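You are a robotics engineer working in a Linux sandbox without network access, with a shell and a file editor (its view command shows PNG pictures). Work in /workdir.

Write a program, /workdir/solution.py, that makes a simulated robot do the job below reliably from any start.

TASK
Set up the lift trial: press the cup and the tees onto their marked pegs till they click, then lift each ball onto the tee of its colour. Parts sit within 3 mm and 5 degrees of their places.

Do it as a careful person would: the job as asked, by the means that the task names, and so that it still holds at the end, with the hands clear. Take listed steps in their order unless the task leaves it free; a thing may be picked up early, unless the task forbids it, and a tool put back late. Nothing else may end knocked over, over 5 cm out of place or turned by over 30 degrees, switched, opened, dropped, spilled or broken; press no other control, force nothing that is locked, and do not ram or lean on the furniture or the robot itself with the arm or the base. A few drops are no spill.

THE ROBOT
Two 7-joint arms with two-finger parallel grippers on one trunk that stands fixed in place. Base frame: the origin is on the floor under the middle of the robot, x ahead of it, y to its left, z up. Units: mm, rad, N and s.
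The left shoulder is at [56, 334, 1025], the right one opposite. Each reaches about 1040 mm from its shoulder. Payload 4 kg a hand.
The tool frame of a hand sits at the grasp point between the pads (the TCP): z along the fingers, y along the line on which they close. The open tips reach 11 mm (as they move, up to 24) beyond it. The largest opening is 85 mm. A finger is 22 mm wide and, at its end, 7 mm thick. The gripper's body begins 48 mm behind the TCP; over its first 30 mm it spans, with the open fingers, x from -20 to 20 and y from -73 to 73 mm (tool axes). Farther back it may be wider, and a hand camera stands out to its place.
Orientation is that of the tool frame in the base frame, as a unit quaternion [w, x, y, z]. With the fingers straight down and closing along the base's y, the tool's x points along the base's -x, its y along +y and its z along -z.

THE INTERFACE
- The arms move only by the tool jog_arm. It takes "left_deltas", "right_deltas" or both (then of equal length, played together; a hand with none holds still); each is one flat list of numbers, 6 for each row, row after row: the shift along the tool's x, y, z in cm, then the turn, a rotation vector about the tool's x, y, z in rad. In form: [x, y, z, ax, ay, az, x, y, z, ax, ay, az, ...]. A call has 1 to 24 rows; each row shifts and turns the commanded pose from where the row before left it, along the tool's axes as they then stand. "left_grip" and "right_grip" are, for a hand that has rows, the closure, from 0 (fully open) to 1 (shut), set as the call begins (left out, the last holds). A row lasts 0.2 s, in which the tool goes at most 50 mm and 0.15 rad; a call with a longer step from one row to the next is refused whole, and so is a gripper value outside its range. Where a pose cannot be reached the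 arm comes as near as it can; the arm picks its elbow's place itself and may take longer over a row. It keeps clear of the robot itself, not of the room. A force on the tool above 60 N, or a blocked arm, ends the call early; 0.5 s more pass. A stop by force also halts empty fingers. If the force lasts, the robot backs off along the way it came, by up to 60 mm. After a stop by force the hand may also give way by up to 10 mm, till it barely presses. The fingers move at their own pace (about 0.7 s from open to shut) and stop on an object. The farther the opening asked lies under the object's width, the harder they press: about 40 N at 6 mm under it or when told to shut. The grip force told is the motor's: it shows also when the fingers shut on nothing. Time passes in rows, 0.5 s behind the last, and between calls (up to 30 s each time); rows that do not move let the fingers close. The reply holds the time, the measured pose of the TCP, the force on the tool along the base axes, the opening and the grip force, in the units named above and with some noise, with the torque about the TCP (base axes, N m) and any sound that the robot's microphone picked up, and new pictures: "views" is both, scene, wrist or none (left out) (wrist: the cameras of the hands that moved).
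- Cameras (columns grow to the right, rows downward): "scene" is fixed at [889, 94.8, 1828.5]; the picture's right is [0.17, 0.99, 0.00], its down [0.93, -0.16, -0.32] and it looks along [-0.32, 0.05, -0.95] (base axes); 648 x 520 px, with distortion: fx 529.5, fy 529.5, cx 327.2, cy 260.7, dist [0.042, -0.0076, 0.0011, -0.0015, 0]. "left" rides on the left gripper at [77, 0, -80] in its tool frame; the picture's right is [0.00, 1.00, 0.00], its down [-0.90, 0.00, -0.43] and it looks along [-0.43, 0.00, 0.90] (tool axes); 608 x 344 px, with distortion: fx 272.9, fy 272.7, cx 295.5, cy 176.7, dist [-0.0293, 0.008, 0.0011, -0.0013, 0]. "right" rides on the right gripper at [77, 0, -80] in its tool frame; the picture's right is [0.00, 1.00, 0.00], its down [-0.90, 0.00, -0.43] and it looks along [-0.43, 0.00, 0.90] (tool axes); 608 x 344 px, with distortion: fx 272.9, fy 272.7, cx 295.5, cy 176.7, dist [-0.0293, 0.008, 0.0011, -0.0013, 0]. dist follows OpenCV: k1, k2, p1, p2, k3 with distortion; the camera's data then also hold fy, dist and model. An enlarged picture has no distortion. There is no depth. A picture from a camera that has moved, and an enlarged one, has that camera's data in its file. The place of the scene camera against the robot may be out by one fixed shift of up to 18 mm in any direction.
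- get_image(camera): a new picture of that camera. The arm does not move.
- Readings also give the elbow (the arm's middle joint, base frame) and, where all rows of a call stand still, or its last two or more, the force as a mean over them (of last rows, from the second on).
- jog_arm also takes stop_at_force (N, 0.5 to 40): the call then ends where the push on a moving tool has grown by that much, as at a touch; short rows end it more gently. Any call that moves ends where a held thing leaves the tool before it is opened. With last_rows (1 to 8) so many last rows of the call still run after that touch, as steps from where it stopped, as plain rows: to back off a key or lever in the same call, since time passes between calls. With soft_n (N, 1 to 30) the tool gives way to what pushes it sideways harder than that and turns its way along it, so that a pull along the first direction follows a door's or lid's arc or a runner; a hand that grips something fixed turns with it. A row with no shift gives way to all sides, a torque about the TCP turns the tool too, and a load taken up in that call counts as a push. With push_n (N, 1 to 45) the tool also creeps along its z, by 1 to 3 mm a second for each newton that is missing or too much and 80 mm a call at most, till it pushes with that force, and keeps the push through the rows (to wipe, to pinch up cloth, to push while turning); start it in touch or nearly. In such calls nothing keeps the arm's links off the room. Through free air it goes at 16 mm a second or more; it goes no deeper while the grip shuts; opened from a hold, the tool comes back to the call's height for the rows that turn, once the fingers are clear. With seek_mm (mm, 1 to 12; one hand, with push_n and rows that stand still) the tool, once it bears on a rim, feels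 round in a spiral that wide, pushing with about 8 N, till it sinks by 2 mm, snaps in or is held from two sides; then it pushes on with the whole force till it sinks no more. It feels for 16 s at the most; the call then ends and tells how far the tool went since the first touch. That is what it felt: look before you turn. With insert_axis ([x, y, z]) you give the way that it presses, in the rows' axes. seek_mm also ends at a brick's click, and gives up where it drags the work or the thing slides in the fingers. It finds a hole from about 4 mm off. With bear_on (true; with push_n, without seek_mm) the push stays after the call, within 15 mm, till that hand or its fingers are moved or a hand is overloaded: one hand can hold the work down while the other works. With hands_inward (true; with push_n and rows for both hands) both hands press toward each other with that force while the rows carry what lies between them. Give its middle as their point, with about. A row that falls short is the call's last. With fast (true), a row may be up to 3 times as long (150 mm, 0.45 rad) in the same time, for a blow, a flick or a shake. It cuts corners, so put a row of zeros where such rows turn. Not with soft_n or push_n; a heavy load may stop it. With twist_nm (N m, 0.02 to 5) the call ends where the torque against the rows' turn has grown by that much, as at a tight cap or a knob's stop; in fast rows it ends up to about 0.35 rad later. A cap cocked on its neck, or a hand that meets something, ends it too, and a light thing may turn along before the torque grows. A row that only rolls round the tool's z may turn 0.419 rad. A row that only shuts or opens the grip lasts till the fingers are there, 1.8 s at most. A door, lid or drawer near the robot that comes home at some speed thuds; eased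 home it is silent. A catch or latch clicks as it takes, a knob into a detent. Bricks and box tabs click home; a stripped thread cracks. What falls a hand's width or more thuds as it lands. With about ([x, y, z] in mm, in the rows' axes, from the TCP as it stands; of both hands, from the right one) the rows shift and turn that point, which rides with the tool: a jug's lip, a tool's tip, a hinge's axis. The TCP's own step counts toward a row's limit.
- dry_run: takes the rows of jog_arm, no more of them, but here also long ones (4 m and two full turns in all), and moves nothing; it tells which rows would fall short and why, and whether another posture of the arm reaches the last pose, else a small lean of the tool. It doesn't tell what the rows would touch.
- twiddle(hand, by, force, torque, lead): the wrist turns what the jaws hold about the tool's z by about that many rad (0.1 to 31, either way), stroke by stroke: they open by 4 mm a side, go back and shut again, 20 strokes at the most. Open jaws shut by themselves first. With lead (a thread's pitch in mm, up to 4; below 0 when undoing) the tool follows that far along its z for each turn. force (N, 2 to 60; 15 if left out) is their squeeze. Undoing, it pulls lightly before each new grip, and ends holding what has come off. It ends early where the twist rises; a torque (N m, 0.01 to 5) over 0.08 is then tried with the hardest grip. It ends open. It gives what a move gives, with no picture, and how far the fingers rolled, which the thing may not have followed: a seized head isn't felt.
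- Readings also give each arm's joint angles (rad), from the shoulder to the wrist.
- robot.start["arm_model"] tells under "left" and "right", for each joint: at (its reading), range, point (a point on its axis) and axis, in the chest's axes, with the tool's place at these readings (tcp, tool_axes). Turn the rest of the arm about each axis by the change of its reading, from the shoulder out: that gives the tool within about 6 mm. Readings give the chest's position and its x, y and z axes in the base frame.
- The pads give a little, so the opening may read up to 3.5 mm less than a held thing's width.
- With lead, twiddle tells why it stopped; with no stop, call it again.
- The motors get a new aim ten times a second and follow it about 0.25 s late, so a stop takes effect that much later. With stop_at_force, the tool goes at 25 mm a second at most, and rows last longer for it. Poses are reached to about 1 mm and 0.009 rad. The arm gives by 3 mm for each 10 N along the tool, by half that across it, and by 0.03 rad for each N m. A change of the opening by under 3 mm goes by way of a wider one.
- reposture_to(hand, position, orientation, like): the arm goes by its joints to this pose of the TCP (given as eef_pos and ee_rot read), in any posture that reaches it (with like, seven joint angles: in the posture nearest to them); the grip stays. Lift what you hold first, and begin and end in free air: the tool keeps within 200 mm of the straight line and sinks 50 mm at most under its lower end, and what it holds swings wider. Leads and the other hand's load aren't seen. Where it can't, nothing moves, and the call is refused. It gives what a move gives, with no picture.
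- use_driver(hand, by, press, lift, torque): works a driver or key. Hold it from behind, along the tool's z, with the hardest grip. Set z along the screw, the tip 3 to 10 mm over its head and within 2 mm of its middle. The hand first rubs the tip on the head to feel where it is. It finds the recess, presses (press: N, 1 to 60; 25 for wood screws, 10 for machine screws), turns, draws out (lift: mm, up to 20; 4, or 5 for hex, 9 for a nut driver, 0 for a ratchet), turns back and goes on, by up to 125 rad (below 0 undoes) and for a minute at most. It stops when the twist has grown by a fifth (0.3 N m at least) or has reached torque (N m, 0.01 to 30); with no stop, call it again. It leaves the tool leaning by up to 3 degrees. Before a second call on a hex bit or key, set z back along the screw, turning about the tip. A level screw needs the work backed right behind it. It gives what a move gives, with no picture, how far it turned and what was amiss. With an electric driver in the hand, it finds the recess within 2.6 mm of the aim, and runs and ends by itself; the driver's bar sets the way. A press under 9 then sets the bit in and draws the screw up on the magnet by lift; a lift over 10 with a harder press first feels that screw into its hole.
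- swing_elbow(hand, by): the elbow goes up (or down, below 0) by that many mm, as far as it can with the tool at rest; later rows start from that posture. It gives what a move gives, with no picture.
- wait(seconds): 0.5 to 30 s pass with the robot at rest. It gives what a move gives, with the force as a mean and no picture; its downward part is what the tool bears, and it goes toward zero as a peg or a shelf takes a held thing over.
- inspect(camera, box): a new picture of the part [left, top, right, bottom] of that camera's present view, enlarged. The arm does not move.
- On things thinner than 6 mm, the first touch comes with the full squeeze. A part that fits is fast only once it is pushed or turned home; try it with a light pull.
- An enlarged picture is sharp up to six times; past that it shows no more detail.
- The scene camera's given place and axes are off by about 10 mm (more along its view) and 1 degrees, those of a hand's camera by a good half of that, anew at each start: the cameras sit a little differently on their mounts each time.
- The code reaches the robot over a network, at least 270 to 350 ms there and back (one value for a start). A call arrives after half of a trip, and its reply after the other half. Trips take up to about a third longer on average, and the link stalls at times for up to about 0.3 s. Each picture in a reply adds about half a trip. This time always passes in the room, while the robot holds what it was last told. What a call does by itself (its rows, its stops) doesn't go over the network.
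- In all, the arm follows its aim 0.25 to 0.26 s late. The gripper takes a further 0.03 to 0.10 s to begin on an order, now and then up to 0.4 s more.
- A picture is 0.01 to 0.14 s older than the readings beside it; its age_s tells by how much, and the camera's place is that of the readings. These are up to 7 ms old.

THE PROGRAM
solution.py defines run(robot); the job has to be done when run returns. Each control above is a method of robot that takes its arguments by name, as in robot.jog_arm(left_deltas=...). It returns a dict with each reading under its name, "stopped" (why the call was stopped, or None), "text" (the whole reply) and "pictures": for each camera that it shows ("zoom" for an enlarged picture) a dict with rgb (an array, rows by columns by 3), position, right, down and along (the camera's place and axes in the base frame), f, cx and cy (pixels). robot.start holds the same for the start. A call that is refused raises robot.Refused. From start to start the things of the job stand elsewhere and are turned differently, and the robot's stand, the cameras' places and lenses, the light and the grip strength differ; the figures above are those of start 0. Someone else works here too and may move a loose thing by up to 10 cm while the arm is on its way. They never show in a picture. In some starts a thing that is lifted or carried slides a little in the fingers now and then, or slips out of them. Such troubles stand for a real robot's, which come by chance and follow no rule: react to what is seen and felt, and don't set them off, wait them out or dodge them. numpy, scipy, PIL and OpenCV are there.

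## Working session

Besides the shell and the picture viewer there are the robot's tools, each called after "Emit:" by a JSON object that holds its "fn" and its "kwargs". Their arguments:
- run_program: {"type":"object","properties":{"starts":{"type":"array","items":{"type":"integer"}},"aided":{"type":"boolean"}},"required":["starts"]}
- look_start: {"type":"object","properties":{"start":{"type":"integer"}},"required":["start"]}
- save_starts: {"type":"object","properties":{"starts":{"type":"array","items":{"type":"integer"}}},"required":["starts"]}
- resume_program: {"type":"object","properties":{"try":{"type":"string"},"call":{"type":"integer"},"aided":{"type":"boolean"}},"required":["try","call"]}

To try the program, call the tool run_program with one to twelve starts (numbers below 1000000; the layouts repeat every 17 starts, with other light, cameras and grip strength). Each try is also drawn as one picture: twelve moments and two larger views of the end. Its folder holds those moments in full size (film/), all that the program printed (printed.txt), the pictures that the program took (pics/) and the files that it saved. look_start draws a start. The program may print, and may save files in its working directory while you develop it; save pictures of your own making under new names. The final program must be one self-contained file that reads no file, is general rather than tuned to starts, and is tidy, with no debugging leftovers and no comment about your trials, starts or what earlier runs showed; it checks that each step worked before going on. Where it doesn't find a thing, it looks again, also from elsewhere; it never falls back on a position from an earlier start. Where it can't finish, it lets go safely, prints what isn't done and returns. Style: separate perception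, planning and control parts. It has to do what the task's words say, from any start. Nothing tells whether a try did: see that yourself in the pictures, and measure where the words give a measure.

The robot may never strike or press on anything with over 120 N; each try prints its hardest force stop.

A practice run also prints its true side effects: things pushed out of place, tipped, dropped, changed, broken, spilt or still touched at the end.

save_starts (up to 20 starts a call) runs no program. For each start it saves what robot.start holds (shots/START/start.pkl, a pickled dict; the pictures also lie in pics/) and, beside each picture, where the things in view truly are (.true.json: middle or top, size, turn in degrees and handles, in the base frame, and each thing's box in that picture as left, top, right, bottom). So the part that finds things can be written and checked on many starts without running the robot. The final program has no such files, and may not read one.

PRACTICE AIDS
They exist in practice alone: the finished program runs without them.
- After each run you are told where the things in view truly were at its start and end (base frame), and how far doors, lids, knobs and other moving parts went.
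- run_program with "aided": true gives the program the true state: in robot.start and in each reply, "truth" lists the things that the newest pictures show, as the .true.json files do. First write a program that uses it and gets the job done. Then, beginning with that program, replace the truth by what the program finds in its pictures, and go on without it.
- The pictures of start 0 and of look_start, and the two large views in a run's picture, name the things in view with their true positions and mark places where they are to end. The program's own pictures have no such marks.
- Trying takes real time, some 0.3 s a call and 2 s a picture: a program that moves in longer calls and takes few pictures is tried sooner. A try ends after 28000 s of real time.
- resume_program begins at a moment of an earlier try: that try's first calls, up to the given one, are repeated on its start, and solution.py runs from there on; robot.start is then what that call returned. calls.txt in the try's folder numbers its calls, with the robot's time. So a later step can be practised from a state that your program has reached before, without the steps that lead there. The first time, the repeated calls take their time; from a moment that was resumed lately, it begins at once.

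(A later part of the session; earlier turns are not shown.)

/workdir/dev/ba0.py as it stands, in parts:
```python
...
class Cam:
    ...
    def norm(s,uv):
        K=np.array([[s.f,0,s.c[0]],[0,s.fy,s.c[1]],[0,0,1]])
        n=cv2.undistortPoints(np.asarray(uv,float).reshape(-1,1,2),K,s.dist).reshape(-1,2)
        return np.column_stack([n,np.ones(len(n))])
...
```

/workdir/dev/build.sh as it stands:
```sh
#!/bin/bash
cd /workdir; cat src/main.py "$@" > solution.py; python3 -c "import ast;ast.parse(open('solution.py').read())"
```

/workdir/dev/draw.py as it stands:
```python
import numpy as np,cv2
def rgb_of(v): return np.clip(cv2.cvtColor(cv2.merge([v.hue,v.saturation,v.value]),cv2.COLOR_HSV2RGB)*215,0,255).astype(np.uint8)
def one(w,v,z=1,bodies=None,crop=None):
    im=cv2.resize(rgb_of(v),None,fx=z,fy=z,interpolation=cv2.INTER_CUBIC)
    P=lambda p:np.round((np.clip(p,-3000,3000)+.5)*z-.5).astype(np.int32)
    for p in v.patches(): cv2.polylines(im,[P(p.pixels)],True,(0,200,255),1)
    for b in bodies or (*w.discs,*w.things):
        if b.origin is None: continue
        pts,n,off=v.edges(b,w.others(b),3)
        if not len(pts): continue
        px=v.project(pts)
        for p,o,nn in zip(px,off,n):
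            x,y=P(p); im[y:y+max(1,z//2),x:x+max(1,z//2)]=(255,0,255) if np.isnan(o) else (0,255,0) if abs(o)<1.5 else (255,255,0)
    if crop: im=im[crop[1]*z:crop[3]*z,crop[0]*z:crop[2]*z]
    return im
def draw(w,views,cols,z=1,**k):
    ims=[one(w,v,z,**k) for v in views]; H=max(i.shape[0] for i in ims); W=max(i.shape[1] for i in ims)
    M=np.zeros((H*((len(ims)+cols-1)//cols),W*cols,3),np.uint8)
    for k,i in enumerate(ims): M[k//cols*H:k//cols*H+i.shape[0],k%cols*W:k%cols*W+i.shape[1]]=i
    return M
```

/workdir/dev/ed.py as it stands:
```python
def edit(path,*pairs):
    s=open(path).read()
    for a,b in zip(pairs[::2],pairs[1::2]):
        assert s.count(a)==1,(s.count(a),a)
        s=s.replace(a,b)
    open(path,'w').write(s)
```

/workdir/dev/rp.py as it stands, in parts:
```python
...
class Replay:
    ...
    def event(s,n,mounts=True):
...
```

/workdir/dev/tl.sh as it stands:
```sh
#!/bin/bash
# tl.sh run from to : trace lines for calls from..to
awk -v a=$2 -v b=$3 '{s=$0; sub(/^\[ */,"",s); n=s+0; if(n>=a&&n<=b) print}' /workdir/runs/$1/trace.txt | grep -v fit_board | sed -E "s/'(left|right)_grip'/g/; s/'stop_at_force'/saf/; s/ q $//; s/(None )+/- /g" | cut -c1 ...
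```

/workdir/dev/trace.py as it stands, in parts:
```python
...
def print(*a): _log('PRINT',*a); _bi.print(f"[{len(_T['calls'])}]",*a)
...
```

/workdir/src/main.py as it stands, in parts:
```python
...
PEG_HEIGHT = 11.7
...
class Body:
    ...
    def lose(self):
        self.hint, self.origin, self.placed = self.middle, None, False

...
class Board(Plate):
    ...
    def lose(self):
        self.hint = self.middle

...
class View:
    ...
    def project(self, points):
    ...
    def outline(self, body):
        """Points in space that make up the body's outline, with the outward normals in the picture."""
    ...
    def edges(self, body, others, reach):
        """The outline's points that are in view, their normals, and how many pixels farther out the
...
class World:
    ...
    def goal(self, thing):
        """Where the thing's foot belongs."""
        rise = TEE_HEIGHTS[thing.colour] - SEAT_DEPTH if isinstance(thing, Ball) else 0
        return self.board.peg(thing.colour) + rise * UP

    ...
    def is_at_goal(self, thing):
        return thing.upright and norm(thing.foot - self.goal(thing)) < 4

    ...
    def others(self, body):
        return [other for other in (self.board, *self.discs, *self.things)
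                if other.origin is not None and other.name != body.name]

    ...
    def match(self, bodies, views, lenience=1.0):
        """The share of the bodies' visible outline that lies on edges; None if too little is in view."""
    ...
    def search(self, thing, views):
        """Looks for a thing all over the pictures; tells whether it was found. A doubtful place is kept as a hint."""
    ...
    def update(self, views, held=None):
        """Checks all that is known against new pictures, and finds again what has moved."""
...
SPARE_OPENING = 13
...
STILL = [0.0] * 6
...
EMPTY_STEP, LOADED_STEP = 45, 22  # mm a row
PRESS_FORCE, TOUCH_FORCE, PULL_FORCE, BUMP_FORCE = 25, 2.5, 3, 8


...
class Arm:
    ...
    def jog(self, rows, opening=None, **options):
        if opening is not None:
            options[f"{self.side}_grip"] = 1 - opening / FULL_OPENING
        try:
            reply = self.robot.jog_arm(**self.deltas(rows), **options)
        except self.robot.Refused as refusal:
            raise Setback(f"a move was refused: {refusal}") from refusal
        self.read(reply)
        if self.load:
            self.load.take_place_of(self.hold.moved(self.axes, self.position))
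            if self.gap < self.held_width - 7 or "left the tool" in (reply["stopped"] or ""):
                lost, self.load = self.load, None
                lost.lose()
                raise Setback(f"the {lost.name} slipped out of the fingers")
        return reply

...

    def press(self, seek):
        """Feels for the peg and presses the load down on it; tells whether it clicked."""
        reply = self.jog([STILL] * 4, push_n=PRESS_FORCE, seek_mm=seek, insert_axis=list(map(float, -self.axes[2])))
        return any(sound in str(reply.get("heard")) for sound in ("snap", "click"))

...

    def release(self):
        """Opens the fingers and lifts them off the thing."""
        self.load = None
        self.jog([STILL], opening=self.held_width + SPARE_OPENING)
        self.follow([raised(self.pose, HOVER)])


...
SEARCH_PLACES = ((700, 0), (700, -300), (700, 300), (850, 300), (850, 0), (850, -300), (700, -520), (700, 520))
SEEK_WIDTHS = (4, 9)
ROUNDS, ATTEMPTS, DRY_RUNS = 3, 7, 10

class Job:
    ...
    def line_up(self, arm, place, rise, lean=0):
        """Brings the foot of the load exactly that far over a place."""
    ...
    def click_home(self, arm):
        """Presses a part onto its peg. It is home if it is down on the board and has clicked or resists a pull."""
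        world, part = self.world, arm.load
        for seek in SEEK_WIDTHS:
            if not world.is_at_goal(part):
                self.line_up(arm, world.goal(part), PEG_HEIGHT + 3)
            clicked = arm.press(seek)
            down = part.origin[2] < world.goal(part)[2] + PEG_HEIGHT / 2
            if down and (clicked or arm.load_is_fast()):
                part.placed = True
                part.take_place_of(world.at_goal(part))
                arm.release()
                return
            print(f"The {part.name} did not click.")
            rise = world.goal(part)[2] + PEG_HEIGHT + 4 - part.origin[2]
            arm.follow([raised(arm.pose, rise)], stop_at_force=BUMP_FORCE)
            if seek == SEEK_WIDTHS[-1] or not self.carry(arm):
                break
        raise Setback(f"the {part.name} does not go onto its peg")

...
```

```bash
cd /workdir && for f in runs/00[1-6]*/printed.txt; do if grep -q snap $f; then echo == $f; grep -n -B7 -A3 "snap" $f | cut -c1-230 | head -44; fi; done | head -90
```

```text
== runs/005_start0/printed.txt
26-4 [ 745.8 -142.9  750.1] [-1.8, -1.8, 4.7] [-0.13, 0.08, -0.01] 55.2 None
27-5 [ 745.9 -142.7  745.7] [-0.7, -3.2, -0.7] [-0.14, -0.03, -0.01] 55.2 None
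28-6 [ 746.  -142.7  745.4] [-1.3, -3.4, 1.1] [-0.17, 0.05, -0.06] 55.2 None
29-7 [ 745.2 -143.   743.6] [2.1, -1.4, 0.8] [-0.06, -0.1, -0.01] 55.2 None
30-8 [ 745.6 -142.8  742. ] [0.6, -3.0, 0.2] [-0.08, -0.01, 0.0] 55.2 None
31-9 [ 745.7 -142.8  741.8] [-0.5, -2.7, 0.8] [-0.12, 0.02, 0.01] 55.2 None
32-10 [ 745.7 -143.6  740.7] [-0.2, -3.6, 2.2] [0.02, 0.1, 0.05] 55.2 None
33:   >> ['heard: snap']
34-11 [ 745.7 -143.6  740.7] [-2.0, -4.0, 5.9] [0.0, 0.14, 0.03] 55.2 None
35-12 [ 745.7 -143.6  740.8] [-0.1, -3.5, 6.6] [-0.01, 0.18, 0.07] 55.2 None
36-13 [ 745.7 -143.6  740.8] [-2.3, -3.8, 9.2] [-0.03, 0.25, 0.09] 55.2 None
--
76-6 [746.   40.5 747.2] [1.2, -0.3, -0.8] [-0.03, -0.14, -0.04] 27.2 None
77-7 [746.2  40.8 744.5] [1.3, -0.3, -0.8] [0.03, -0.1, -0.04] 27.2 None
78-8 [746.3  40.8 744.6] [1.2, -0.2, 0.0] [-0.03, -0.01, -0.02] 27.2 None
79-9 [746.3  40.6 742.4] [0.1, 0.3, -0.3] [-0.01, -0.01, -0.01] 27.2 None
80-10 [746.1  41.  742.2] [1.3, -1.4, 1.3] [-0.1, -0.14, 0.0] 27.2 None
81-11 [746.2  41.  742. ] [0.1, -2.5, 2.6] [-0.14, -0.07, 0.01] 27.2 None
82-12 [746.2  40.5 741.2] [0.1, -2.6, 3.2] [-0.08, 0.01, 0.02] 27.2 None
83:   >> ['heard: snap']
84-13 [746.2  40.5 741.2] [-1.4, -2.1, 5.0] [-0.15, 0.04, -0.01] 27.2 None
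85-14 [746.2  40.5 741.2] [-4.6, -4.6, 8.6] [-0.12, 0.0, 0.04] 27.2 None
86-15 [746.2  40.5 741.1] [-4.8, -4.9, 9.2] [-0.11, 0.01, 0.04] 27.2 None
--
111-   truth {'name': 'red tee', 'centre': [700.0, 161.0, 817.0], 'size': [32.0, 32.0, 35.0], 'yaw': -70.0, 'tilt': 0, 'foot_top_z': [800.0, 835.0]}
112-go right [746.6 156.9 804.8] -> [746.9 155.2 806.1] rot err [-0.0003 -0.0041 -0.0026] t 139.5 F [-0.3, -0.9, -0.2] gap 30.7 39.6 q [0.874, 1.265, 0.833, 0.749, -0.934, 0.836, 0.251] None
113-go right [746.6 156.9 792.8] -> [747.8 156.5 796.1] rot err [-0.0053  0.0031  0.0006] t 140.6 F [0.3, -0.1, 0.0] gap 30.7 39.3 q [0.866, 1.286, 0.829, 0.724, -0.929, 0.843, 0.237] None
114-go right [746.6 156.9 792.8] -> [746.2 156.6 792.4] rot err [ 0.0013  0.0049 -0.0016] t 141.8 F [-0.4, 0.2, -0.4] gap 30.7 39.2 q [0.869, 1.285, 0.82, 0.744, -0.937, 0.826, 0.251] None
115-go right [746.6 156.9 792.8] -> [747.  156.7 792.6] rot err [ 0.001  -0.0037 -0.0003] t 143.1 F [0.3, 1.0, -0.5] gap 30.7 39.4 q [0.873, 1.285, 0.82, 0.75, -0.935, 0.813, 0.253] None
116-   truth {'name': 'red tee', 'centre': [747.0, 156.0, 773.0], 'size': [32.0, 32.0, 35.0], 'yaw': -71.0, 'tilt': 0, 'foot_top_z': [756.0, 791.0]}
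117-[747.2 156.9 740.9] [-0.5, 0.0, 0.6] [-0.01, -0.02, -0.01] 30.7 stopped in row 4 (right hand): it sank and bears again, or is held from two sides; the commanded pose is now the measured one 147.2
118:   >> ['the right tool went since the first touch: [-0.3, -0.1, -0.8]', 'heard: snap', 'stopped in row 4 (right hand): it sank and bears again, or is held from two sides; the commanded pose is now the measured one']
119-dict_keys(['stopped', 'text', 'time', 'left_eef_pos', 'left_ee_rot', 'left_wrist_force', 'left_mean force', 'left_moment', 'left_finger_gap', 'left_grip_force', 'left_joint angles', 'left_elbow', 'right_eef_pos', 'right_ee_rot
120-   truth {'name': 'red tee', 'centre': [747.0, 157.0, 759.0], 'size': [32.0, 32.0, 35.0], 'yaw': -71.0, 'tilt': 0, 'foot_top_z': [741.0, 776.0]}
121-open [747.3 157.  740.2] [0.0, -0.4, -0.2] 44.3
--
171-go right [748.5 -18.3 880.1] -> [748.8 -18.2 881.1] rot err [ 0.0015 -0.0003 -0.002 ] t 208.1 F [0.3, 1.1, -0.9] gap 27.7 39.6 q [0.876, 1.016, 0.899, 1.169, -0.873, 0.77, 0.201] None
172-go right [748.5 -18.3 868.1] -> [748.6 -19.  869.4] rot err [-0.0007  0.0014  0.0057] t 209.2 F [-0.3, -0.1, -0.3] gap 27.7 39.8 q [0.871, 1.025, 0.88, 1.183, -0.881, 0.744, 0.222] None
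173-go right [748.5 -18.3 868.1] -> [748.1 -17.1 867.5] rot err [-0.0003  0.0039 -0.0045] t 210.4 F [0.4, 0.0, -0.5] gap 27.7 39.6 q [0.874, 1.031, 0.883, 1.18, -0.878, 0.745, 0.206] None
174-go right [748.5 -18.3 868.1] -> [748.8 -17.8 867.7] rot err [-0.0021 -0.0045  0.0051] t 211.7 F [-0.8, 0.7, -0.6] gap 27.7 39.4 q [0.874, 1.026, 0.878, 1.19, -0.881, 0.731, 0.223] None
175-go right [748.5 -18.3 868.1] -> [748.1 -18.  867.3] rot err [-0.0008  0.0039 -0.0026] t 212.9 F [-0.5, 0.2, -0.2] gap 27.7 39.2 q [0.874, 1.03, 0.883, 1.182, -0.878, 0.745, 0.206] None
176-   truth {'name': 'blue tee', 'centre': [749.0, -18.0, 810.0], 'size': [32.0, 32.0, 110.0], 'yaw': -106.0, 'tilt': 0, 'foot_top_z': [755.0, 865.0]}
177-[745.6 -17.5 740.9] [-5.4, -0.6, 1.5] [-0.02, -0.01, -0.01] 27.7 stopped in row 4 (right hand): it sank and bears again, or is held from two sides; the commanded pose is now the measured one 217.1
178:   >> ['the right tool went since the first touch: [-2.3, 0.1, -0.8]', 'heard: snap', 'stopped in row 4 (right hand): it sank and bears again, or is held from two sides; the commanded pose is now the measured one']
== runs/006_start0/printed.txt
35-[-0.08, 0.09, 0.28]
36-go left [746.4  98.8 872. ] -> [747.4  98.7 872.8] rot err [-0.0024  0.0006  0.0014] t 334.0 F [0.2, 0.7, -0.4] gap 39.9 10.7 q [0.031, 0.883, -0.464, 1.299, 0.435, 0.529, -0.051] None
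37-go left [746.4  98.8 826. ] -> [747.5  99.6 823.8] rot err [-0.006   0.0036 -0.0059] t 335.4 F [-0.1, 0.5, 0.8] gap 39.9 9.7 q [0.042, 0.949, -0.429, 1.333, 0.456, 0.426, -0.056] None
38-go left [746.4  98.8 826. ] -> [745.4  98.3 826.1] rot err [0.001  0.0003 0.0047] t 336.7 F [0.1, -0.3, 0.6] gap 39.9 10.1 q [0.061, 0.935, -0.408, 1.342, 0.456, 0.426, -0.079] None
39-go left [746.4  98.8 826. ] -> [746.5  98.1 827.2] rot err [0.001  0.0003 0.0047] t 337.9 F [-0.1, 0.2, -0.9] gap 39.9 10.2 q [0.059, 0.937, -0.412, 1.335, 0.456, 0.431, -0.075] None
40-go left [746.4  98.8 826. ] -> [746.5  99.1 826.6] rot err [ 0.0017 -0.003  -0.0017] t 339.1 F [-0.4, 0.2, 1.0] gap 39.9 9.8 q [0.054, 0.937, -0.414, 1.342, 0.457, 0.422, -0.07] None
41-touch [-0.6  0.5 -1.6] [0.6, -0.5, -0.3] stopped in row 7 (left hand): the force on the tool changed by as much as was asked; the commanded pose now lies on the row's line, as far along as the tool got
42:   >> ['heard: snap', "stopped in row 7 (left hand): the force on the tool changed by as much as was asked; the commanded pose now lies on the row's line, as far along as the tool got"]
43-50.2
44-go left [745.8 100.4 870.2] -> [744.4  98.2 870.9] rot err [0.0006 0.0024 0.0004] t 344.1 F [-0.9, 0.3, -2.0] gap 49.6 0.1 q [0.042, 0.876, -0.449, 1.314, 0.429, 0.517, -0.047] None
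45-[[747.0, 157.0, 793.0], [747.0, 99.0, 818.0], [762.0, 409.0, 764.0], [706.0, 375.0, 764.0], [769.0, 289.0, 764.0]]
```

```bash
cd /workdir && cat > /tmp/e4.py <<'E'
from ed import edit
edit('/workdir/src/main.py',
'''PRESS_FORCE, TOUCH_FORCE, PULL_FORCE, BUMP_FORCE = 25, 2.5, 3, 8
''','''EMPTY_GAP = 10  # no part of the kit is as thin as this
TOUCH_FORCE, PULL_FORCE, BUMP_FORCE = 2.5, 3, 8
''',
'''            if self.gap < self.held_width - 7 or "left the tool" in (reply["stopped"] or ""):
                lost, self.load = self.load, None
                lost.lose()
''','''            if self.gap < EMPTY_GAP or "left the tool" in (reply["stopped"] or ""):
                lost = self.load
                lost.lose()
                self.let_go()
''',
'''    def press(self, seek):
        """Feels for the peg and presses the load down on it; tells whether it clicked."""
        reply = self.jog([STILL] * 4, push_n=PRESS_FORCE, seek_mm=seek,''','''    def press(self, seek, force):
        """Feels for the peg and presses the load down on it; tells whether it clicked."""
        reply = self.jog([STILL] * 4, push_n=force, seek_mm=seek,''',
'''    def release(self):
        """Opens the fingers and lifts them off the thing."""
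        self.load = None
        self.jog([STILL], opening=self.held_width + SPARE_OPENING)
''','''    def let_go(self):
        self.load = None
        self.jog([STILL], opening=self.held_width + SPARE_OPENING)

    def release(self):
        """Opens the fingers and lifts them off the thing."""
        self.let_go()
''',
'''SEEK_WIDTHS = (4, 9)
''','''PRESSES = ((4, 14), (9, 22))  # how widely to feel for a peg and how hard to press; a hard press makes the fingers slide
''',
'''        for seek in SEEK_WIDTHS:
            if not world.is_at_goal(part):
                self.line_up(arm, world.goal(part), PEG_HEIGHT + 3)
            clicked = arm.press(seek)
''','''        for press in PRESSES:
            if not world.is_at_goal(part):
                self.line_up(arm, world.goal(part), PEG_HEIGHT + 3)
            clicked = arm.press(*press)
''',
'''if seek == SEEK_WIDTHS[-1] or not''','''if press == PRESSES[-1] or not''')
E
dev/py /tmp/e4.py && awk 'length>120' src/main.py; dev/build.sh dev/trace.py
```

```text
(no output)
```

Emit:
{"fn": "run_program", "kwargs": {"starts": [174,178,176,155,129,120], "aided": true}}

```text
start 174: the program ran to its end; ended at 494 s after 273 calls; force stops 0; side effects: none; picture: runs/024_start174/film.png
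truly, at the start (base frame, mm): trial board middle [728.0, 1.0, 741.0], turned -91.0 degrees; practice ball middle [751.0, 363.0, 764.0], turned -162.0 degrees; practice ball middle [705.0, 317.0, 764.0], turned -162.0 degrees; practice ball middle [732.0, 420.0, 764.0], turned -162.0 degrees; practice ball middle [687.0, 374.0, 764.0], turned -162.0 degrees; practice ball middle [770.0, 306.0, 764.0], turned -162.0 degrees; red tee middle [645.0, -19.0, 748.0], turned -87.0 degrees; yellow tee middle [636.0, 70.0, 760.0], turned -90.0 degrees; green tee middle [581.0, 2.0, 773.0], turned -114.0 degrees; blue tee middle [626.0, -135.0, 785.0], turned -78.0 degrees; purple tee middle [691.0, -308.0, 798.0], turned -78.0 degrees; catch cup middle [601.0, -210.0, 763.0], turned -78.0 degrees; ball rest middle [724.0, 354.0, 738.0], turned -72.0 degrees
truly, at the end (base frame, mm): trial board middle [728.0, 1.0, 741.0], turned -91.0 degrees; practice ball middle [735.0, 151.0, 793.0], turned -162.0 degrees; practice ball middle [734.0, 93.0, 818.0], turned -160.0 degrees; practice ball middle [732.0, 35.0, 843.0], turned 118.0 degrees; practice ball middle [731.0, -23.0, 868.0], turned 146.0 degrees; practice ball middle [730.0, -81.0, 893.0], turned 158.0 degrees; red tee middle [735.0, 151.0, 759.0], turned -169.0 degrees; yellow tee middle [734.0, 93.0, 771.0], turned -92.0 degrees; green tee middle [732.0, 35.0, 784.0], turned -118.0 degrees; blue tee middle [731.0, -23.0, 796.0], turned -72.0 degrees; purple tee middle [730.0, -81.0, 809.0], turned -59.0 degrees; catch cup middle [728.0, -149.0, 774.0], turned -66.0 degrees; ball rest middle [724.0, 355.0, 738.0], turned -72.0 degrees
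truly, parts that move: space bar slides from 0 (shut) to 1 (open) mm: -0 at the start, -0 to -0 on the way, -0 at the end
[273] The lift trial is set up.

start 178: the program ran to its end; ended at 517 s after 283 calls; force stops 0; side effects: none; picture: runs/024_start178/film.png
truly, at the start (base frame, mm): trial board middle [735.0, 14.0, 741.0], turned -92.0 degrees; practice ball middle [683.0, 305.0, 764.0], turned 148.0 degrees; practice ball middle [618.0, 310.0, 764.0], turned 148.0 degrees; practice ball middle [715.0, 355.0, 764.0], turned 148.0 degrees; practice ball middle [650.0, 361.0, 764.0], turned 148.0 degrees; practice ball middle [651.0, 254.0, 764.0], turned 148.0 degrees; red tee middle [646.0, 35.0, 748.0], turned -77.0 degrees; yellow tee middle [607.0, 96.0, 760.0], turned -115.0 degrees; green tee middle [640.0, -108.0, 773.0], turned -105.0 degrees; blue tee middle [715.0, -224.0, 785.0], turned -76.0 degrees; purple tee middle [741.0, -319.0, 798.0], turned -117.0 degrees; catch cup middle [613.0, -176.0, 763.0], turned -86.0 degrees; ball rest middle [659.0, 320.0, 738.0], turned -122.0 degrees; usb stick middle [886.0, 275.0, 734.0], turned -110.0 degrees
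truly, at the end (base frame, mm): trial board middle [735.0, 14.0, 741.0], turned -92.0 degrees; practice ball middle [745.0, 164.0, 793.0], turned 77.0 degrees; practice ball middle [743.0, 106.0, 818.0], turned 2.0 degrees; practice ball middle [740.0, 48.0, 843.0], turned 87.0 degrees; practice ball middle [738.0, -10.0, 868.0], turned 103.0 degrees; practice ball middle [736.0, -68.0, 893.0], turned 117.0 degrees; red tee middle [745.0, 164.0, 759.0], turned -93.0 degrees; yellow tee middle [743.0, 106.0, 771.0], turned -119.0 degrees; green tee middle [740.0, 48.0, 784.0], turned -97.0 degrees; blue tee middle [738.0, -10.0, 796.0], turned -60.0 degrees; purple tee middle [736.0, -68.0, 809.0], turned -98.0 degrees; catch cup middle [733.0, -136.0, 774.0], turned -125.0 degrees; ball rest middle [658.0, 320.0, 738.0], turned -122.0 degrees
truly, parts that move: space bar slides from 0 (shut) to 1 (open) mm: -0 at the start, -0 to -0 on the way, -0 at the end; laptop power button slides from 0 (shut) to 1 (open) mm: -0 at the start, -0 to -0 on the way, -0 at the end
[283] The lift trial is set up.

start 176: the program ran to its end; ended at 466 s after 263 calls; force stops 0; side effects: none; picture: runs/024_start176/film.png
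truly, at the start (base frame, mm): trial board middle [745.0, 0.0, 741.0], turned -90.0 degrees; practice ball middle [743.0, 319.0, 764.0], turned -158.0 degrees; practice ball middle [701.0, 269.0, 764.0], turned -158.0 degrees; practice ball middle [721.0, 374.0, 764.0], turned -158.0 degrees; practice ball middle [678.0, 325.0, 764.0], turned -158.0 degrees; practice ball middle [766.0, 263.0, 764.0], turned -158.0 degrees; red tee middle [624.0, 66.0, 748.0], turned -125.0 degrees; yellow tee middle [661.0, 135.0, 760.0], turned -56.0 degrees; green tee middle [642.0, -129.0, 773.0], turned -86.0 degrees; blue tee middle [732.0, -229.0, 785.0], turned -88.0 degrees; purple tee middle [712.0, -314.0, 798.0], turned -83.0 degrees; catch cup middle [635.0, -217.0, 763.0], turned -95.0 degrees; ball rest middle [716.0, 308.0, 738.0], turned -68.0 degrees
truly, at the end (base frame, mm): trial board middle [745.0, 0.0, 741.0], turned -90.0 degrees; practice ball middle [749.0, 150.0, 793.0], turned -162.0 degrees; practice ball middle [749.0, 92.0, 818.0], turned -153.0 degrees; practice ball middle [749.0, 34.0, 843.0], turned 135.0 degrees; practice ball middle [749.0, -24.0, 868.0], turned 154.0 degrees; practice ball middle [749.0, -82.0, 893.0], turned 166.0 degrees; red tee middle [749.0, 150.0, 759.0], turned -126.0 degrees; yellow tee middle [749.0, 92.0, 771.0], turned -63.0 degrees; green tee middle [749.0, 34.0, 784.0], turned -77.0 degrees; blue tee middle [749.0, -24.0, 796.0], turned -53.0 degrees; purple tee middle [749.0, -82.0, 809.0], turned -65.0 degrees; catch cup middle [749.0, -150.0, 774.0], turned -132.0 degrees; ball rest middle [716.0, 307.0, 738.0], turned -68.0 degrees
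truly, parts that move: space bar slides from 0 (shut) to 1 (open) mm: -0 at the start, -0 to -0 on the way, -0 at the end; laptop power button slides from 0 (shut) to 1 (open) mm: -0 at the start, -0 to -0 on the way, -0 at the end
[263] The lift trial is set up.

start 155: the program ran to its end; ended at 467 s after 268 calls; force stops 0; side effects: none; picture: runs/024_start155/film.png
truly, at the start (base frame, mm): trial board middle [733.0, 8.0, 741.0], turned -91.0 degrees; practice ball middle [653.0, 317.0, 764.0], turned 179.0 degrees; practice ball middle [594.0, 288.0, 764.0], turned 179.0 degrees; practice ball middle [654.0, 377.0, 764.0], turned 179.0 degrees; practice ball middle [595.0, 348.0, 764.0], turned 179.0 degrees; practice ball middle [651.0, 257.0, 764.0], turned 179.0 degrees; red tee middle [637.0, -55.0, 748.0], turned -108.0 degrees; yellow tee middle [578.0, 65.0, 760.0], turned -73.0 degrees; green tee middle [570.0, -17.0, 773.0], turned -76.0 degrees; blue tee middle [758.0, -248.0, 785.0], turned -122.0 degrees; purple tee middle [739.0, -355.0, 798.0], turned -106.0 degrees; catch cup middle [590.0, -206.0, 763.0], turned -72.0 degrees; ball rest middle [624.0, 318.0, 738.0], turned -91.0 degrees
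truly, at the end (base frame, mm): trial board middle [733.0, 8.0, 741.0], turned -91.0 degrees; practice ball middle [740.0, 158.0, 793.0], turned -165.0 degrees; practice ball middle [739.0, 100.0, 818.0], turned -156.0 degrees; practice ball middle [738.0, 42.0, 843.0], turned 132.0 degrees; practice ball middle [737.0, -16.0, 868.0], turned 130.0 degrees; practice ball middle [736.0, -74.0, 893.0], turned 145.0 degrees; red tee middle [740.0, 158.0, 759.0], turned -147.0 degrees; yellow tee middle [739.0, 100.0, 771.0], turned -98.0 degrees; green tee middle [738.0, 42.0, 784.0], turned -80.0 degrees; blue tee middle [737.0, -16.0, 796.0], turned -104.0 degrees; purple tee middle [736.0, -74.0, 809.0], turned -83.0 degrees; catch cup middle [735.0, -142.0, 774.0], turned -70.0 degrees; ball rest middle [623.0, 319.0, 738.0], turned -91.0 degrees
truly, parts that move: space bar slides from 0 (shut) to 1 (open) mm: -0 at the start, -0 to -0 on the way, -0 at the end; laptop power button slides from 0 (shut) to 1 (open) mm: -0 at the start, -0 to -0 on the way, -0 at the end
[268] The lift trial is set up.

start 129: the program ran to its end; ended at 498 s after 277 calls; force stops 0; side effects: none; picture: runs/024_start129/film.png
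truly, at the start (base frame, mm): trial board middle [731.0, 8.0, 741.0], turned -91.0 degrees; practice ball middle [711.0, 321.0, 764.0], turned 149.0 degrees; practice ball middle [646.0, 325.0, 764.0], turned 149.0 degrees; practice ball middle [742.0, 372.0, 764.0], turned 149.0 degrees; practice ball middle [677.0, 377.0, 764.0], turned 149.0 degrees; practice ball middle [679.0, 270.0, 764.0], turned 149.0 degrees; red tee middle [622.0, 23.0, 748.0], turned -94.0 degrees; yellow tee middle [645.0, 87.0, 760.0], turned -68.0 degrees; green tee middle [590.0, -58.0, 773.0], turned -99.0 degrees; blue tee middle [632.0, -170.0, 785.0], turned -111.0 degrees; purple tee middle [745.0, -305.0, 798.0], turned -76.0 degrees; catch cup middle [632.0, -253.0, 763.0], turned -82.0 degrees; ball rest middle [686.0, 336.0, 738.0], turned -121.0 degrees; usb stick middle [886.0, 275.0, 734.0], turned -110.0 degrees; table tennis ball middle [885.0, 420.0, 754.0], turned 179.0 degrees; table tennis ball middle [870.0, 485.0, 754.0], turned -15.0 degrees
truly, at the end (base frame, mm): trial board middle [731.0, 8.0, 741.0], turned -91.0 degrees; practice ball middle [736.0, 158.0, 793.0], turned 77.0 degrees; practice ball middle [736.0, 100.0, 818.0], turned 2.0 degrees; practice ball middle [735.0, 42.0, 843.0], turned 102.0 degrees; practice ball middle [734.0, -16.0, 868.0], turned 96.0 degrees; practice ball middle [734.0, -74.0, 893.0], turned 120.0 degrees; red tee middle [736.0, 158.0, 759.0], turned -20.0 degrees; yellow tee middle [736.0, 100.0, 771.0], turned -64.0 degrees; green tee middle [735.0, 42.0, 784.0], turned -86.0 degrees; blue tee middle [734.0, -16.0, 796.0], turned -102.0 degrees; purple tee middle [734.0, -74.0, 809.0], turned -57.0 degrees; catch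 cup middle [733.0, -142.0, 774.0], turned -114.0 degrees; ball rest middle [687.0, 335.0, 738.0], turned -122.0 degrees
truly, parts that move: space bar slides from 0 (shut) to 1 (open) mm: -0 at the start, -0 to -0 on the way, -0 at the end; laptop power button slides from 0 (shut) to 1 (open) mm: -0 at the start, -0 to -0 on the way, -0 at the end
[277] The lift trial is set up.

start 120: the program ran to its end; ended at 502 s after 283 calls; force stops 0; side effects: none; picture: runs/024_start120/film.png
truly, at the start (base frame, mm): trial board middle [737.0, -14.0, 741.0], turned -92.0 degrees; practice ball middle [682.0, 303.0, 764.0], turned -168.0 degrees; practice ball middle [631.0, 262.0, 764.0], turned -168.0 degrees; practice ball middle [669.0, 362.0, 764.0], turned -168.0 degrees; practice ball middle [619.0, 320.0, 764.0], turned -168.0 degrees; practice ball middle [694.0, 244.0, 764.0], turned -168.0 degrees; red tee middle [652.0, -37.0, 748.0], turned -96.0 degrees; yellow tee middle [641.0, 99.0, 760.0], turned -77.0 degrees; green tee middle [645.0, -141.0, 773.0], turned -88.0 degrees; blue tee middle [757.0, -262.0, 785.0], turned -87.0 degrees; purple tee middle [695.0, -254.0, 798.0], turned -93.0 degrees; catch cup middle [598.0, -215.0, 763.0], turned -100.0 degrees; ball rest middle [654.0, 297.0, 738.0], turned -78.0 degrees
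truly, at the end (base frame, mm): trial board middle [737.0, -14.0, 741.0], turned -92.0 degrees; practice ball middle [745.0, 136.0, 793.0], turned -162.0 degrees; practice ball middle [743.0, 78.0, 818.0], turned -163.0 degrees; practice ball middle [742.0, 20.0, 843.0], turned 128.0 degrees; practice ball middle [740.0, -38.0, 868.0], turned 145.0 degrees; practice ball middle [738.0, -96.0, 893.0], turned 157.0 degrees; red tee middle [745.0, 136.0, 759.0], turned -78.0 degrees; yellow tee middle [743.0, 78.0, 771.0], turned -83.0 degrees; green tee middle [742.0, 20.0, 784.0], turned -79.0 degrees; blue tee middle [740.0, -38.0, 796.0], turned -59.0 degrees; purple tee middle [738.0, -96.0, 809.0], turned -80.0 degrees; catch cup middle [736.0, -164.0, 774.0], turned -129.0 degrees; ball rest middle [654.0, 298.0, 738.0], turned -78.0 degrees
truly, parts that move: space bar slides from 0 (shut) to 1 (open) mm: -0 at the start, -0 to -0 on the way, -0 at the end; laptop power button slides from 0 (shut) to 1 (open) mm: -0 at the start, -0 to -0 on the way, -0 at the end
[283] The lift trial is set up.
```

```bash
cd /workdir && cat > dev/audit.py <<'E'
"""Lists unusual events in natural runs."""
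import pickle,glob,sys,numpy as np
sinks=[];seats=[]
for f in sorted(g for p in sys.argv[1:] for g in glob.glob(f'/workdir/runs/{p}/trace.pkl')):
    T=pickle.load(open(f,'rb')); C=T['calls']; notes=[]; prev={}; pos={}
    for i,(n,k,r) in enumerate(C):
        if n=='jog_arm':
            s='left' if 'left_deltas' in k else 'right'
            p=[c[2] for c in C[:i] if s+'_eef_pos' in c[2]]; p=p[-1] if p else r
            dz=p[s+'_eef_pos'][2]-r[s+'_eef_pos'][2]; F=np.linalg.norm(r[s+'_wrist_force'])
            if 'push_n' in k:
                sinks.append((dz,r['time']-p['time']))
                if r.get('heard')!='snap' or dz>20: notes.append((i+1,'press',round(dz),r.get('heard')))
            else:
                if r.get('heard'): notes.append((i+1,'heard',r['heard']))
                if F>4.5: notes.append((i+1,'F',round(float(F),1),'grip' if k.get(s+'_grip')==1 else ''))
                if k.get('stop_at_force')==2.5:
                    seats.append(dz)
                    if not r['stopped'] or not 3<dz<11: notes.append((i+1,'seat',round(dz,1),bool(r['stopped'])))
                elif r['stopped']: notes.append((i+1,'stop',r['stopped'][:60]))
        tr=r.get('truth') or []
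        balls=[t for t in tr if t['name']=='practice ball']
        items={t['name']:t for t in tr if t['name']!='practice ball' and sum(u['name']==t['name'] for u in tr)==1}
        if len(balls)==5: items.update({f'ball{j}':t for j,t in enumerate(balls)})
        hands=[np.array(r[s+'_eef_pos']) for s in('left','right') if s+'_eef_pos' in r and r[s+'_finger_gap']<60 and r[s+'_grip_force']>3]
        for name,t in items.items():
            if 'centre' not in t: continue
            c=np.array(t['centre'],float); held=any(np.linalg.norm((h-c)[:2])<22 and -25<h[2]-c[2]<90 for h in hands)
            if name in pos and not held and not prev.get(name) and np.linalg.norm(c-pos[name])>2.3: notes.append((i+1,name,'moved',round(float(np.linalg.norm(c-pos[name])))))
            pos[name]=c
            if 'left_eef_pos' in r: prev[name]=held
    print(f.split('/')[-2],notes)
print('press',np.round(np.percentile(sinks,[0,50,100],axis=0).T,1).tolist(),'seat',np.round(np.percentile(seats,[0,5,50,95,100]),1))
E
python3 dev/audit.py '024*' '023*' '016*' | cut -c1-420
```

```text
016_start124 [(186, 'ball1', 'moved', 183)]
016_start125 []
016_start126 []
016_start127 [(214, 'ball2', 'moved', 283)]
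016_start128 []
016_start129 [(50, 'press', 42, 'snap'), (57, 'red tee', 'moved', 23), (58, 'red tee', 'moved', 37), (59, 'red tee', 'moved', 36), (145, 'press', 32, 'snap'), (163, 'press', 33, 'snap')]
016_start130 []
016_start131 [(48, 'green tee', 'moved', 4), (49, 'stop', 'stopped in row 1 (right hand): the held thing left the tool;'), (49, 'green tee', 'moved', 3), (49, 'catch cup', 'moved', 9)]
016_start132 [(74, 'yellow tee', 'moved', 100)]
016_start133 [(61, 'red tee', 'moved', 38), (62, 'red tee', 'moved', 38)]
016_start134 []
016_start135 [(56, 'red tee', 'moved', 21), (57, 'red tee', 'moved', 38)]
023_start170 []
023_start171 []
023_start172 []
023_start173 [(36, 'catch cup', 'moved', 36), (37, 'catch cup', 'moved', 45), (103, 'stop', 'stopped in row 1 (right hand): the held thing left the tool;'), (103, 'yellow tee', 'moved', 5), (128, 'yellow tee', 'moved', 81), (129, 'yellow tee', 'moved', 17), (130, 'seat', 22.5, True), (130, 'yellow tee', 'moved', 22), (131, 'yellow tee', 'moved', 8), (250, 'ball0', 'moved', 207)]
023_start174 [(50, 'press', 45, 'snap'), (91, 'press', 40, 'snap'), (113, 'press', 46, 'snap'), (114, 'heard', 'pop'), (121, 'green tee', 'moved', 183), (124, 'heard', 'thud, thud'), (124, 'green tee', 'moved', 929), (125, 'green tee', 'moved', 115), (126, 'green tee', 'moved', 35), (202, 'press', 48, 'snap'), (226, 'press', 46, 'snap')]
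023_start175 []
023_start176 [(51, 'press', 40, 'snap'), (124, 'press', 44, 'snap'), (143, 'press', 46, 'snap')]
023_start177 [(225, 'ball2', 'moved', 297)]
023_start178 [(52, 'press', 38, 'snap'), (92, 'press', 40, 'snap'), (112, 'press', 47, 'snap'), (134, 'press', 44, 'snap'), (157, 'press', 23, 'snap')]
023_start179 []
023_start180 []
023_start181 []
024_start120 []
024_start129 []
024_start155 []
024_start174 []
024_start176 []
024_start178 []
press [[10.6, 16.0, 48.4], [2.8, 3.5, 7.9]] seat [ 4.7  5.3  6.6  7.8 22.5]
```

```bash
cd /workdir && dev/tl.sh 023_start178 186 200 250 | grep -v "jog"; dev/tl.sh 023_start173 312 326 250 | grep -v jog; grep "ev5 " runs/023_start178/trace.txt runs/023_start173/trace.txt | cut -c1-330; dev/tl.sh 023_start173 107 150 170 | grep -v -E "jog right [12] \{\}"
```

```text
[186 t=366.2] ev56 update - 0.2s  | board 0.96 | 0.96 - 0.94 0.97 0.97 None
[186 t=366.2] ===== yellow ball
[191 t=374.5] ev57 update - 0.5s yellow ball:[-0.8, 0.5, -1.7] | board 0.93 | 0.89 0.98 0.97 0.91 0.75 - 0.81
[191 t=374.5] ev58 refine True 0.0s yellow ball:[-0.8, 0.5, -1.7] match 0.99 moved [-0.0, 0.0, -0.0]
[191 t=374.5] PRINT Setback: the yellow ball has moved.
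[193 t=380.1] ===== yellow ball
[198 t=389.9] ev59 update - 0.2s  | board 0.89 | - 0.91 0.98 0.96 0.54 - 0.81
[198 t=389.9] ev60 refine True 0.0s yellow ball:[-0.1, -0.0, -2.1] match 1.00 moved [0.7, -0.5, -0.4]
[312 t=578.4] ev99 update - 0.2s  | board 0.94 | - 0.95 0.98 - 0.97 - 0.97
[312 t=578.4] ===== purple ball
[317 t=585.3] ev100 update - 0.6s purple ball:[-1.2, -0.8, -2.6] | board 0.86 | 0.86 0.85 0.87 0.77 0.96 - None
[317 t=585.3] ev101 refine True 0.0s purple ball:[-1.2, -0.8, -2.8] match 1.00 moved [-0.1, -0.0, -0.2]
[317 t=585.3] PRINT Setback: the purple ball has moved.
[319 t=590.8] ===== purple ball
[324 t=597.0] ev102 update - 0.3s  | board 0.86 | 0.85 0.84 0.87 0.77 0.97 - None
[324 t=597.0] ev103 refine True 0.1s purple ball:[-1.1, -0.7, -2.2] match 1.00 moved [0.1, 0.1, 0.6]
[326 t=601.5] ev104 update - 0.1s  | board 0.85 | - 0.93 - None
[326 t=601.5] ev105 refine True 0.1s purple ball:[-1.1, -0.9, -0.8] match 1.00 moved [-0.0, -0.2, 1.4]
runs/023_start178/trace.txt:[ 34 t= 75.5] ev5 update None 73.3s red ball:[0.5, 1.0, -1.6] yellow ball:[1.3, 1.1, -0.8] green ball:[-0.0, 0.8, -0.7] blue ball:[0.3, 0.8, -0.1] purple ball:[0.6, 1.0, -2.0] cup:[0.1, -0.0, -0.2] red tee:[0.3, -0.5, -0.7] yellow tee:[0.6, -0.4, -0.2] green tee:[0.2, -0.5, -0.7] blue tee:[0.4, 0.2, 0
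runs/023_start173/trace.txt:[ 34 t= 74.3] ev5 update None 23.9s red ball:[-0.2, 1.1, -0.9] yellow ball:[0.2, 1.2, -0.1] green ball:[0.1, 1.1, -0.7] blue ball:[0.7, 1.8, -0.1] purple ball:[0.6, 0.5, -0.3] cup:[-0.7, -0.9, 0.1] red tee:[-0.0, 0.4, -0.4] yellow tee:[0.3, -0.0, 0.1] green tee:[-0.1, 0.6, -0.4] blue tee:[-0.5, 0.1, 0
[107 t=229.9] jog right 15 {g: 0.0} [499.7, -431.0, 1024.2] gap 85.1 F [0.2, -0.5, -0.1] q [0.1, -0.3, 0.6, 0.6]
[108 t=231.8] reposture_to right [499.8, -431.0, 1024.2] [-0.358, 0.068, -0.016, 2.009, -0.304, 0.593, 0.552]
[109 t=231.8] ev32 update - 0.6s  | board 0.96 | 0.88 0.95 0.90 0.90 0.95 - ? 0.95 0.96 0.97
[111 t=236.6] jog left 11 {g: 0.0} [675.3, 96.8, 955.9] gap 85.2 F [0.1, -0.3, 0.1] q [-0.3, -0.1, 0.8, 0.6]
[114 t=239.9] jog left 8 {g: 0.0} [606.6, 70.1, 961.4] gap 85.2 F [0.0, 0.1, 0.2] q [0.8, -0.0, 0.3, -0.6]
[116 t=239.9] ev33 update - 1.5s yellow tee:[-0.3, -0.3, 0.5] axis [-0.76, -0.64, -0.03] true tilt 106 | board 0.90 | 0.94 0.94 0.92 0.83 0.94 0.67 0.89 0.83 0.93 0.94 0.
[118 t=250.2] jog left 24 {g: 0.52} [671.4, 53.4, 850.9] gap 41.1 F [0.1, -0.7, 0.4] q [0.0, 0.6, 1.0, 1.5]
[119 t=251.4] jog left 1 {g: 0.52} [671.9, 51.5, 813.9] gap 41.1 F [-0.7, -0.3, 0.0]
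[121 t=251.4] ev34 update - 0.2s  | board 0.90 | 0.80 0.77 0.91 0.81 0.82 - 0.85 0.56 0.95 0.96 0.97
[121 t=251.4] ev35 refine True 0.1s yellow tee:[0.5, 0.2, 0.9] axis [-0.73, -0.63, -0.25] true tilt 106 match 0.95 moved [-0.1, 0.2, 6.9]
[122 t=254.2] jog left 2 {} [670.4, 48.5, 817.6] gap 41.1 F [-0.7, 0.5, 0.0]
[123 t=257.1] jog left 2 {saf: 8} [669.8, 48.3, 768.0] gap 41.1 F [0.1, -0.3, -0.4]
[124 t=258.4] jog left 2 {} [671.1, 48.9, 765.8] gap 41.1 F [-0.4, 0.1, 0.4]
[125 t=258.4] ev36 update - 0.2s yellow ball:[-3.9, -24.5, 9.5] | board 0.90 | - 0.70 - 0.92 0.95 - None
[125 t=258.4] ev37 refine True 0.1s yellow tee:[0.3, 0.0, 1.1] axis [-0.73, -0.63, -0.25] true tilt 106 match 0.96 moved [-0.2, -0.2, 0.2]
[126 t=260.6] jog left 1 {g: 1.0} [671.1, 48.7, 766.0] gap 27.2 F [-0.6, 0.0, 0.7]
[128 t=267.4] jog left 24 {} [660.3, 117.3, 804.7] gap 27.2 F [-0.7, -0.4, -0.5] q [0.1, -0.3, 1.6, -0.6]
[129 t=269.3] jog left 5 {} [660.2, 126.4, 790.5] gap 27.2 F [0.2, -0.4, 0.7]
[130 t=273.7] jog left 20 {saf: 2.5} [660.0, 127.0, 768.0] gap 27.2 F [-1.1, 1.2, 0.0] q [0.1, -0.3, 1.3, -0.9] stopped in row 18 (left hand): the force on the tool chang
[131 t=274.9] jog left 1 {g: 0.52} [660.1, 127.0, 768.1] gap 41.1 F [1.4, 0.9, 1.2]
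[132 t=276.2] jog left 2 {} [660.0, 128.7, 819.2] gap 41.1 F [-0.3, 0.0, 0.1]
[132 t=276.2] ===== yellow tee
[133 t=278.0] jog left 4 {} [661.4, 126.0, 957.3] gap 40.6 F [-0.1, -0.7, 0.1]
[134 t=281.3] jog left 10 {g: 0.0} [499.6, 431.2, 1025.2] gap 85.4 F [-0.2, 0.3, 0.6] q [-0.2, -0.3, 0.6, 0.5]
[135 t=282.4] reposture_to left [499.8, 431.0, 1025.0] [-0.501, 0.073, -0.171, 1.998, -0.269, 0.595, 0.52]
[136 t=282.4] ev38 update - 0.6s yellow ball:[-2.1, 4.5, -10.4] | board 0.98 | 0.88 0.96 0.90 0.90 0.95 - ? 0.95 0.96 0.97
[138 t=286.7] jog left 9 {g: 0.0} [608.4, 134.0, 957.2] gap 85.4 F [-0.1, -0.1, 0.9] q [-0.4, -0.1, 0.7, 0.6]
[141 t=290.2] jog left 8 {g: 0.0} [542.4, 105.5, 958.3] gap 85.4 F [-0.8, 0.3, -0.3] q [0.9, 0.1, 0.3, -0.8]
[143 t=290.2] ev39 update - 1.4s yellow tee:[-0.3, 0.9, 1.0] axis [0.69, 0.72, -0.01] true tilt 92 | board 0.94 | 0.93 0.54 0.93 0.89 0.93 0.65 0.94 0.93 0.94 0.95 0.97
[145 t=298.8] jog left 16 {g: 0.52} [656.5, 133.4, 808.9] gap 40.9 F [0.2, -0.6, -0.6] q [0.4, -0.7, 1.7, -0.8]
[147 t=298.8] ev40 update - 0.3s  | board 0.67 | - 0.94 - 0.90 0.94 0.97 0.92
[147 t=298.8] ev41 refine True 0.1s yellow tee:[-0.5, -0.3, 0.9] axis [0.7, 0.72, -0.02] true tilt 92 match 0.99 moved [-0.4, -1.1, 0.2]
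[148 t=301.7] jog left 2 {} [657.3, 134.9, 811.4] gap 40.9 F [-0.7, -0.1, 0.3]
[149 t=304.6] jog left 2 {saf: 8} [657.6, 135.7, 760.6] gap 40.9 F [-0.6, -0.9, -0.2]
[150 t=305.8] jog left 2 {} [656.7, 134.2, 761.1] gap 40.9 F [0.4, -0.4, -0.5]
```

```bash
cd /workdir && python3 - <<'E'
import re,glob,numpy as np
for f in sorted(glob.glob('/workdir/runs/016*/trace.txt')+glob.glob('/workdir/runs/02[0234]*/trace.txt')):
    out=[]
    for l in open(f):
        m=re.search(r'\[ *(\d+) .*ev(\d+) update None [\d.]+s (.*?)\| board',l)
        if m and int(m.group(2))>5:
            for n,e in re.findall(r'([a-z ]+):(\[.*?\]|\?)',m.group(3)):
                if e=='?' or np.linalg.norm(eval(e))>3.5: out.append(f"{m.group(1)}/ev{m.group(2)}{n}:{e}")
    if out: print(f.split('/')[-2],' '.join(out)[:400])
E
```

```text
016_start127 156/ev49yellow ball:[-2.9, -1.9, 6.8] 160/ev51purple ball:?
016_start129 59/ev14red tee:[-10.2, 37.8, -0.2] 176/ev55purple ball:? 181/ev58purple ball:[678.2, 271.3, 756.5]
016_start130 159/ev51purple ball:?
016_start131 61/ev15cup:[-3.7, -0.0, 1.1]
016_start135 58/ev14red tee:? 193/ev60purple ball:[2.1, 0.2, 6.6]
022_start159 64/ev14green tee:?
022_start165 94/ev21green tee:?
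022_start166 60/ev12cup:[-2.4, -1.7, 3.5] 78/ev16cup:[12.0, 13.1, 16.9] 83/ev19cup:[5.3, 0.8, 14.0] 97/ev21cup:[-1.5, 4.1, 2.9] 101/ev23cup:[5.3, 6.7, 7.7]
023_start173 38/ev7cup:[2.1, -3.4, 14.1] 125/ev36yellow ball:[-3.9, -24.5, 9.5] 136/ev38yellow ball:[-2.1, 4.5, -10.4] 276/ev86purple ball:[-1.3, 4.6, 8.1]
023_start175 239/ev81blue ball:?
023_start178 166/ev49yellow ball:[-9.4, -3.5, -14.2]
```

```bash
cd /workdir && cat > /tmp/a10.py <<'E'
from rp import *
ims=[]
for run,n,name in [('023_start175',81,'blue ball'),('016_start130',51,'purple ball'),('023_start178',49,'yellow ball'),('023_start173',36,'yellow ball'),('023_start173',86,'purple ball'),('016_start127',49,'yellow ball')]:
    R=Replay(run); w,a,k=R.event(n); b=R.B[name]
    print(run,n,len(a[0]),[ (v.camera.name,w.match([b],[v],2),len(v.edges(b,w.others(b),6)[0]),len(v.outline(b)[0])) for v in a[0]],b.origin-R.e['truth'][name]['centre'] if name in R.e['truth'] else '')
    v=a[0][0]; c=v.project(b.origin[None])[0]; x,y=int(np.clip(c[0]-50,0,508)),int(np.clip(c[1]-40,0,264))
    ims.append(one(w,v,4,crop=(x,y,x+100,y+80)))
Image.fromarray(np.vstack([np.hstack(ims[:3]),np.hstack(ims[3:])])).save('/workdir/v/a10.png')
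E
dev/py /tmp/a10.py
```

```text
023_start175 81 2 [('left', None, 0, 0), ('scene', np.float64(0.20726749198657582), 14, 32)] [-0.26 -0.21  0.16]
016_start130 51 1 [('left', None, 21, 39)] [-1.23  0.53 -0.15]
023_start178 49 2 [('left', np.float64(0.5364900117319333), 37, 70), ('scene', None, 0, 35)] [ 1.25  0.95 -0.67]
023_start173 36 1 [('left', np.float64(0.4715891393538412), 44, 62)] [ 0.19  0.98 -0.  ]
023_start173 86 1 [('left', np.float64(0.49068651249446615), 82, 82)] [ 0.57  1.42 -0.25]
016_start127 49 2 [('left', None, 34, 65), ('scene', None, 0, 34)] [ 0.09  1.39 -0.06]
```

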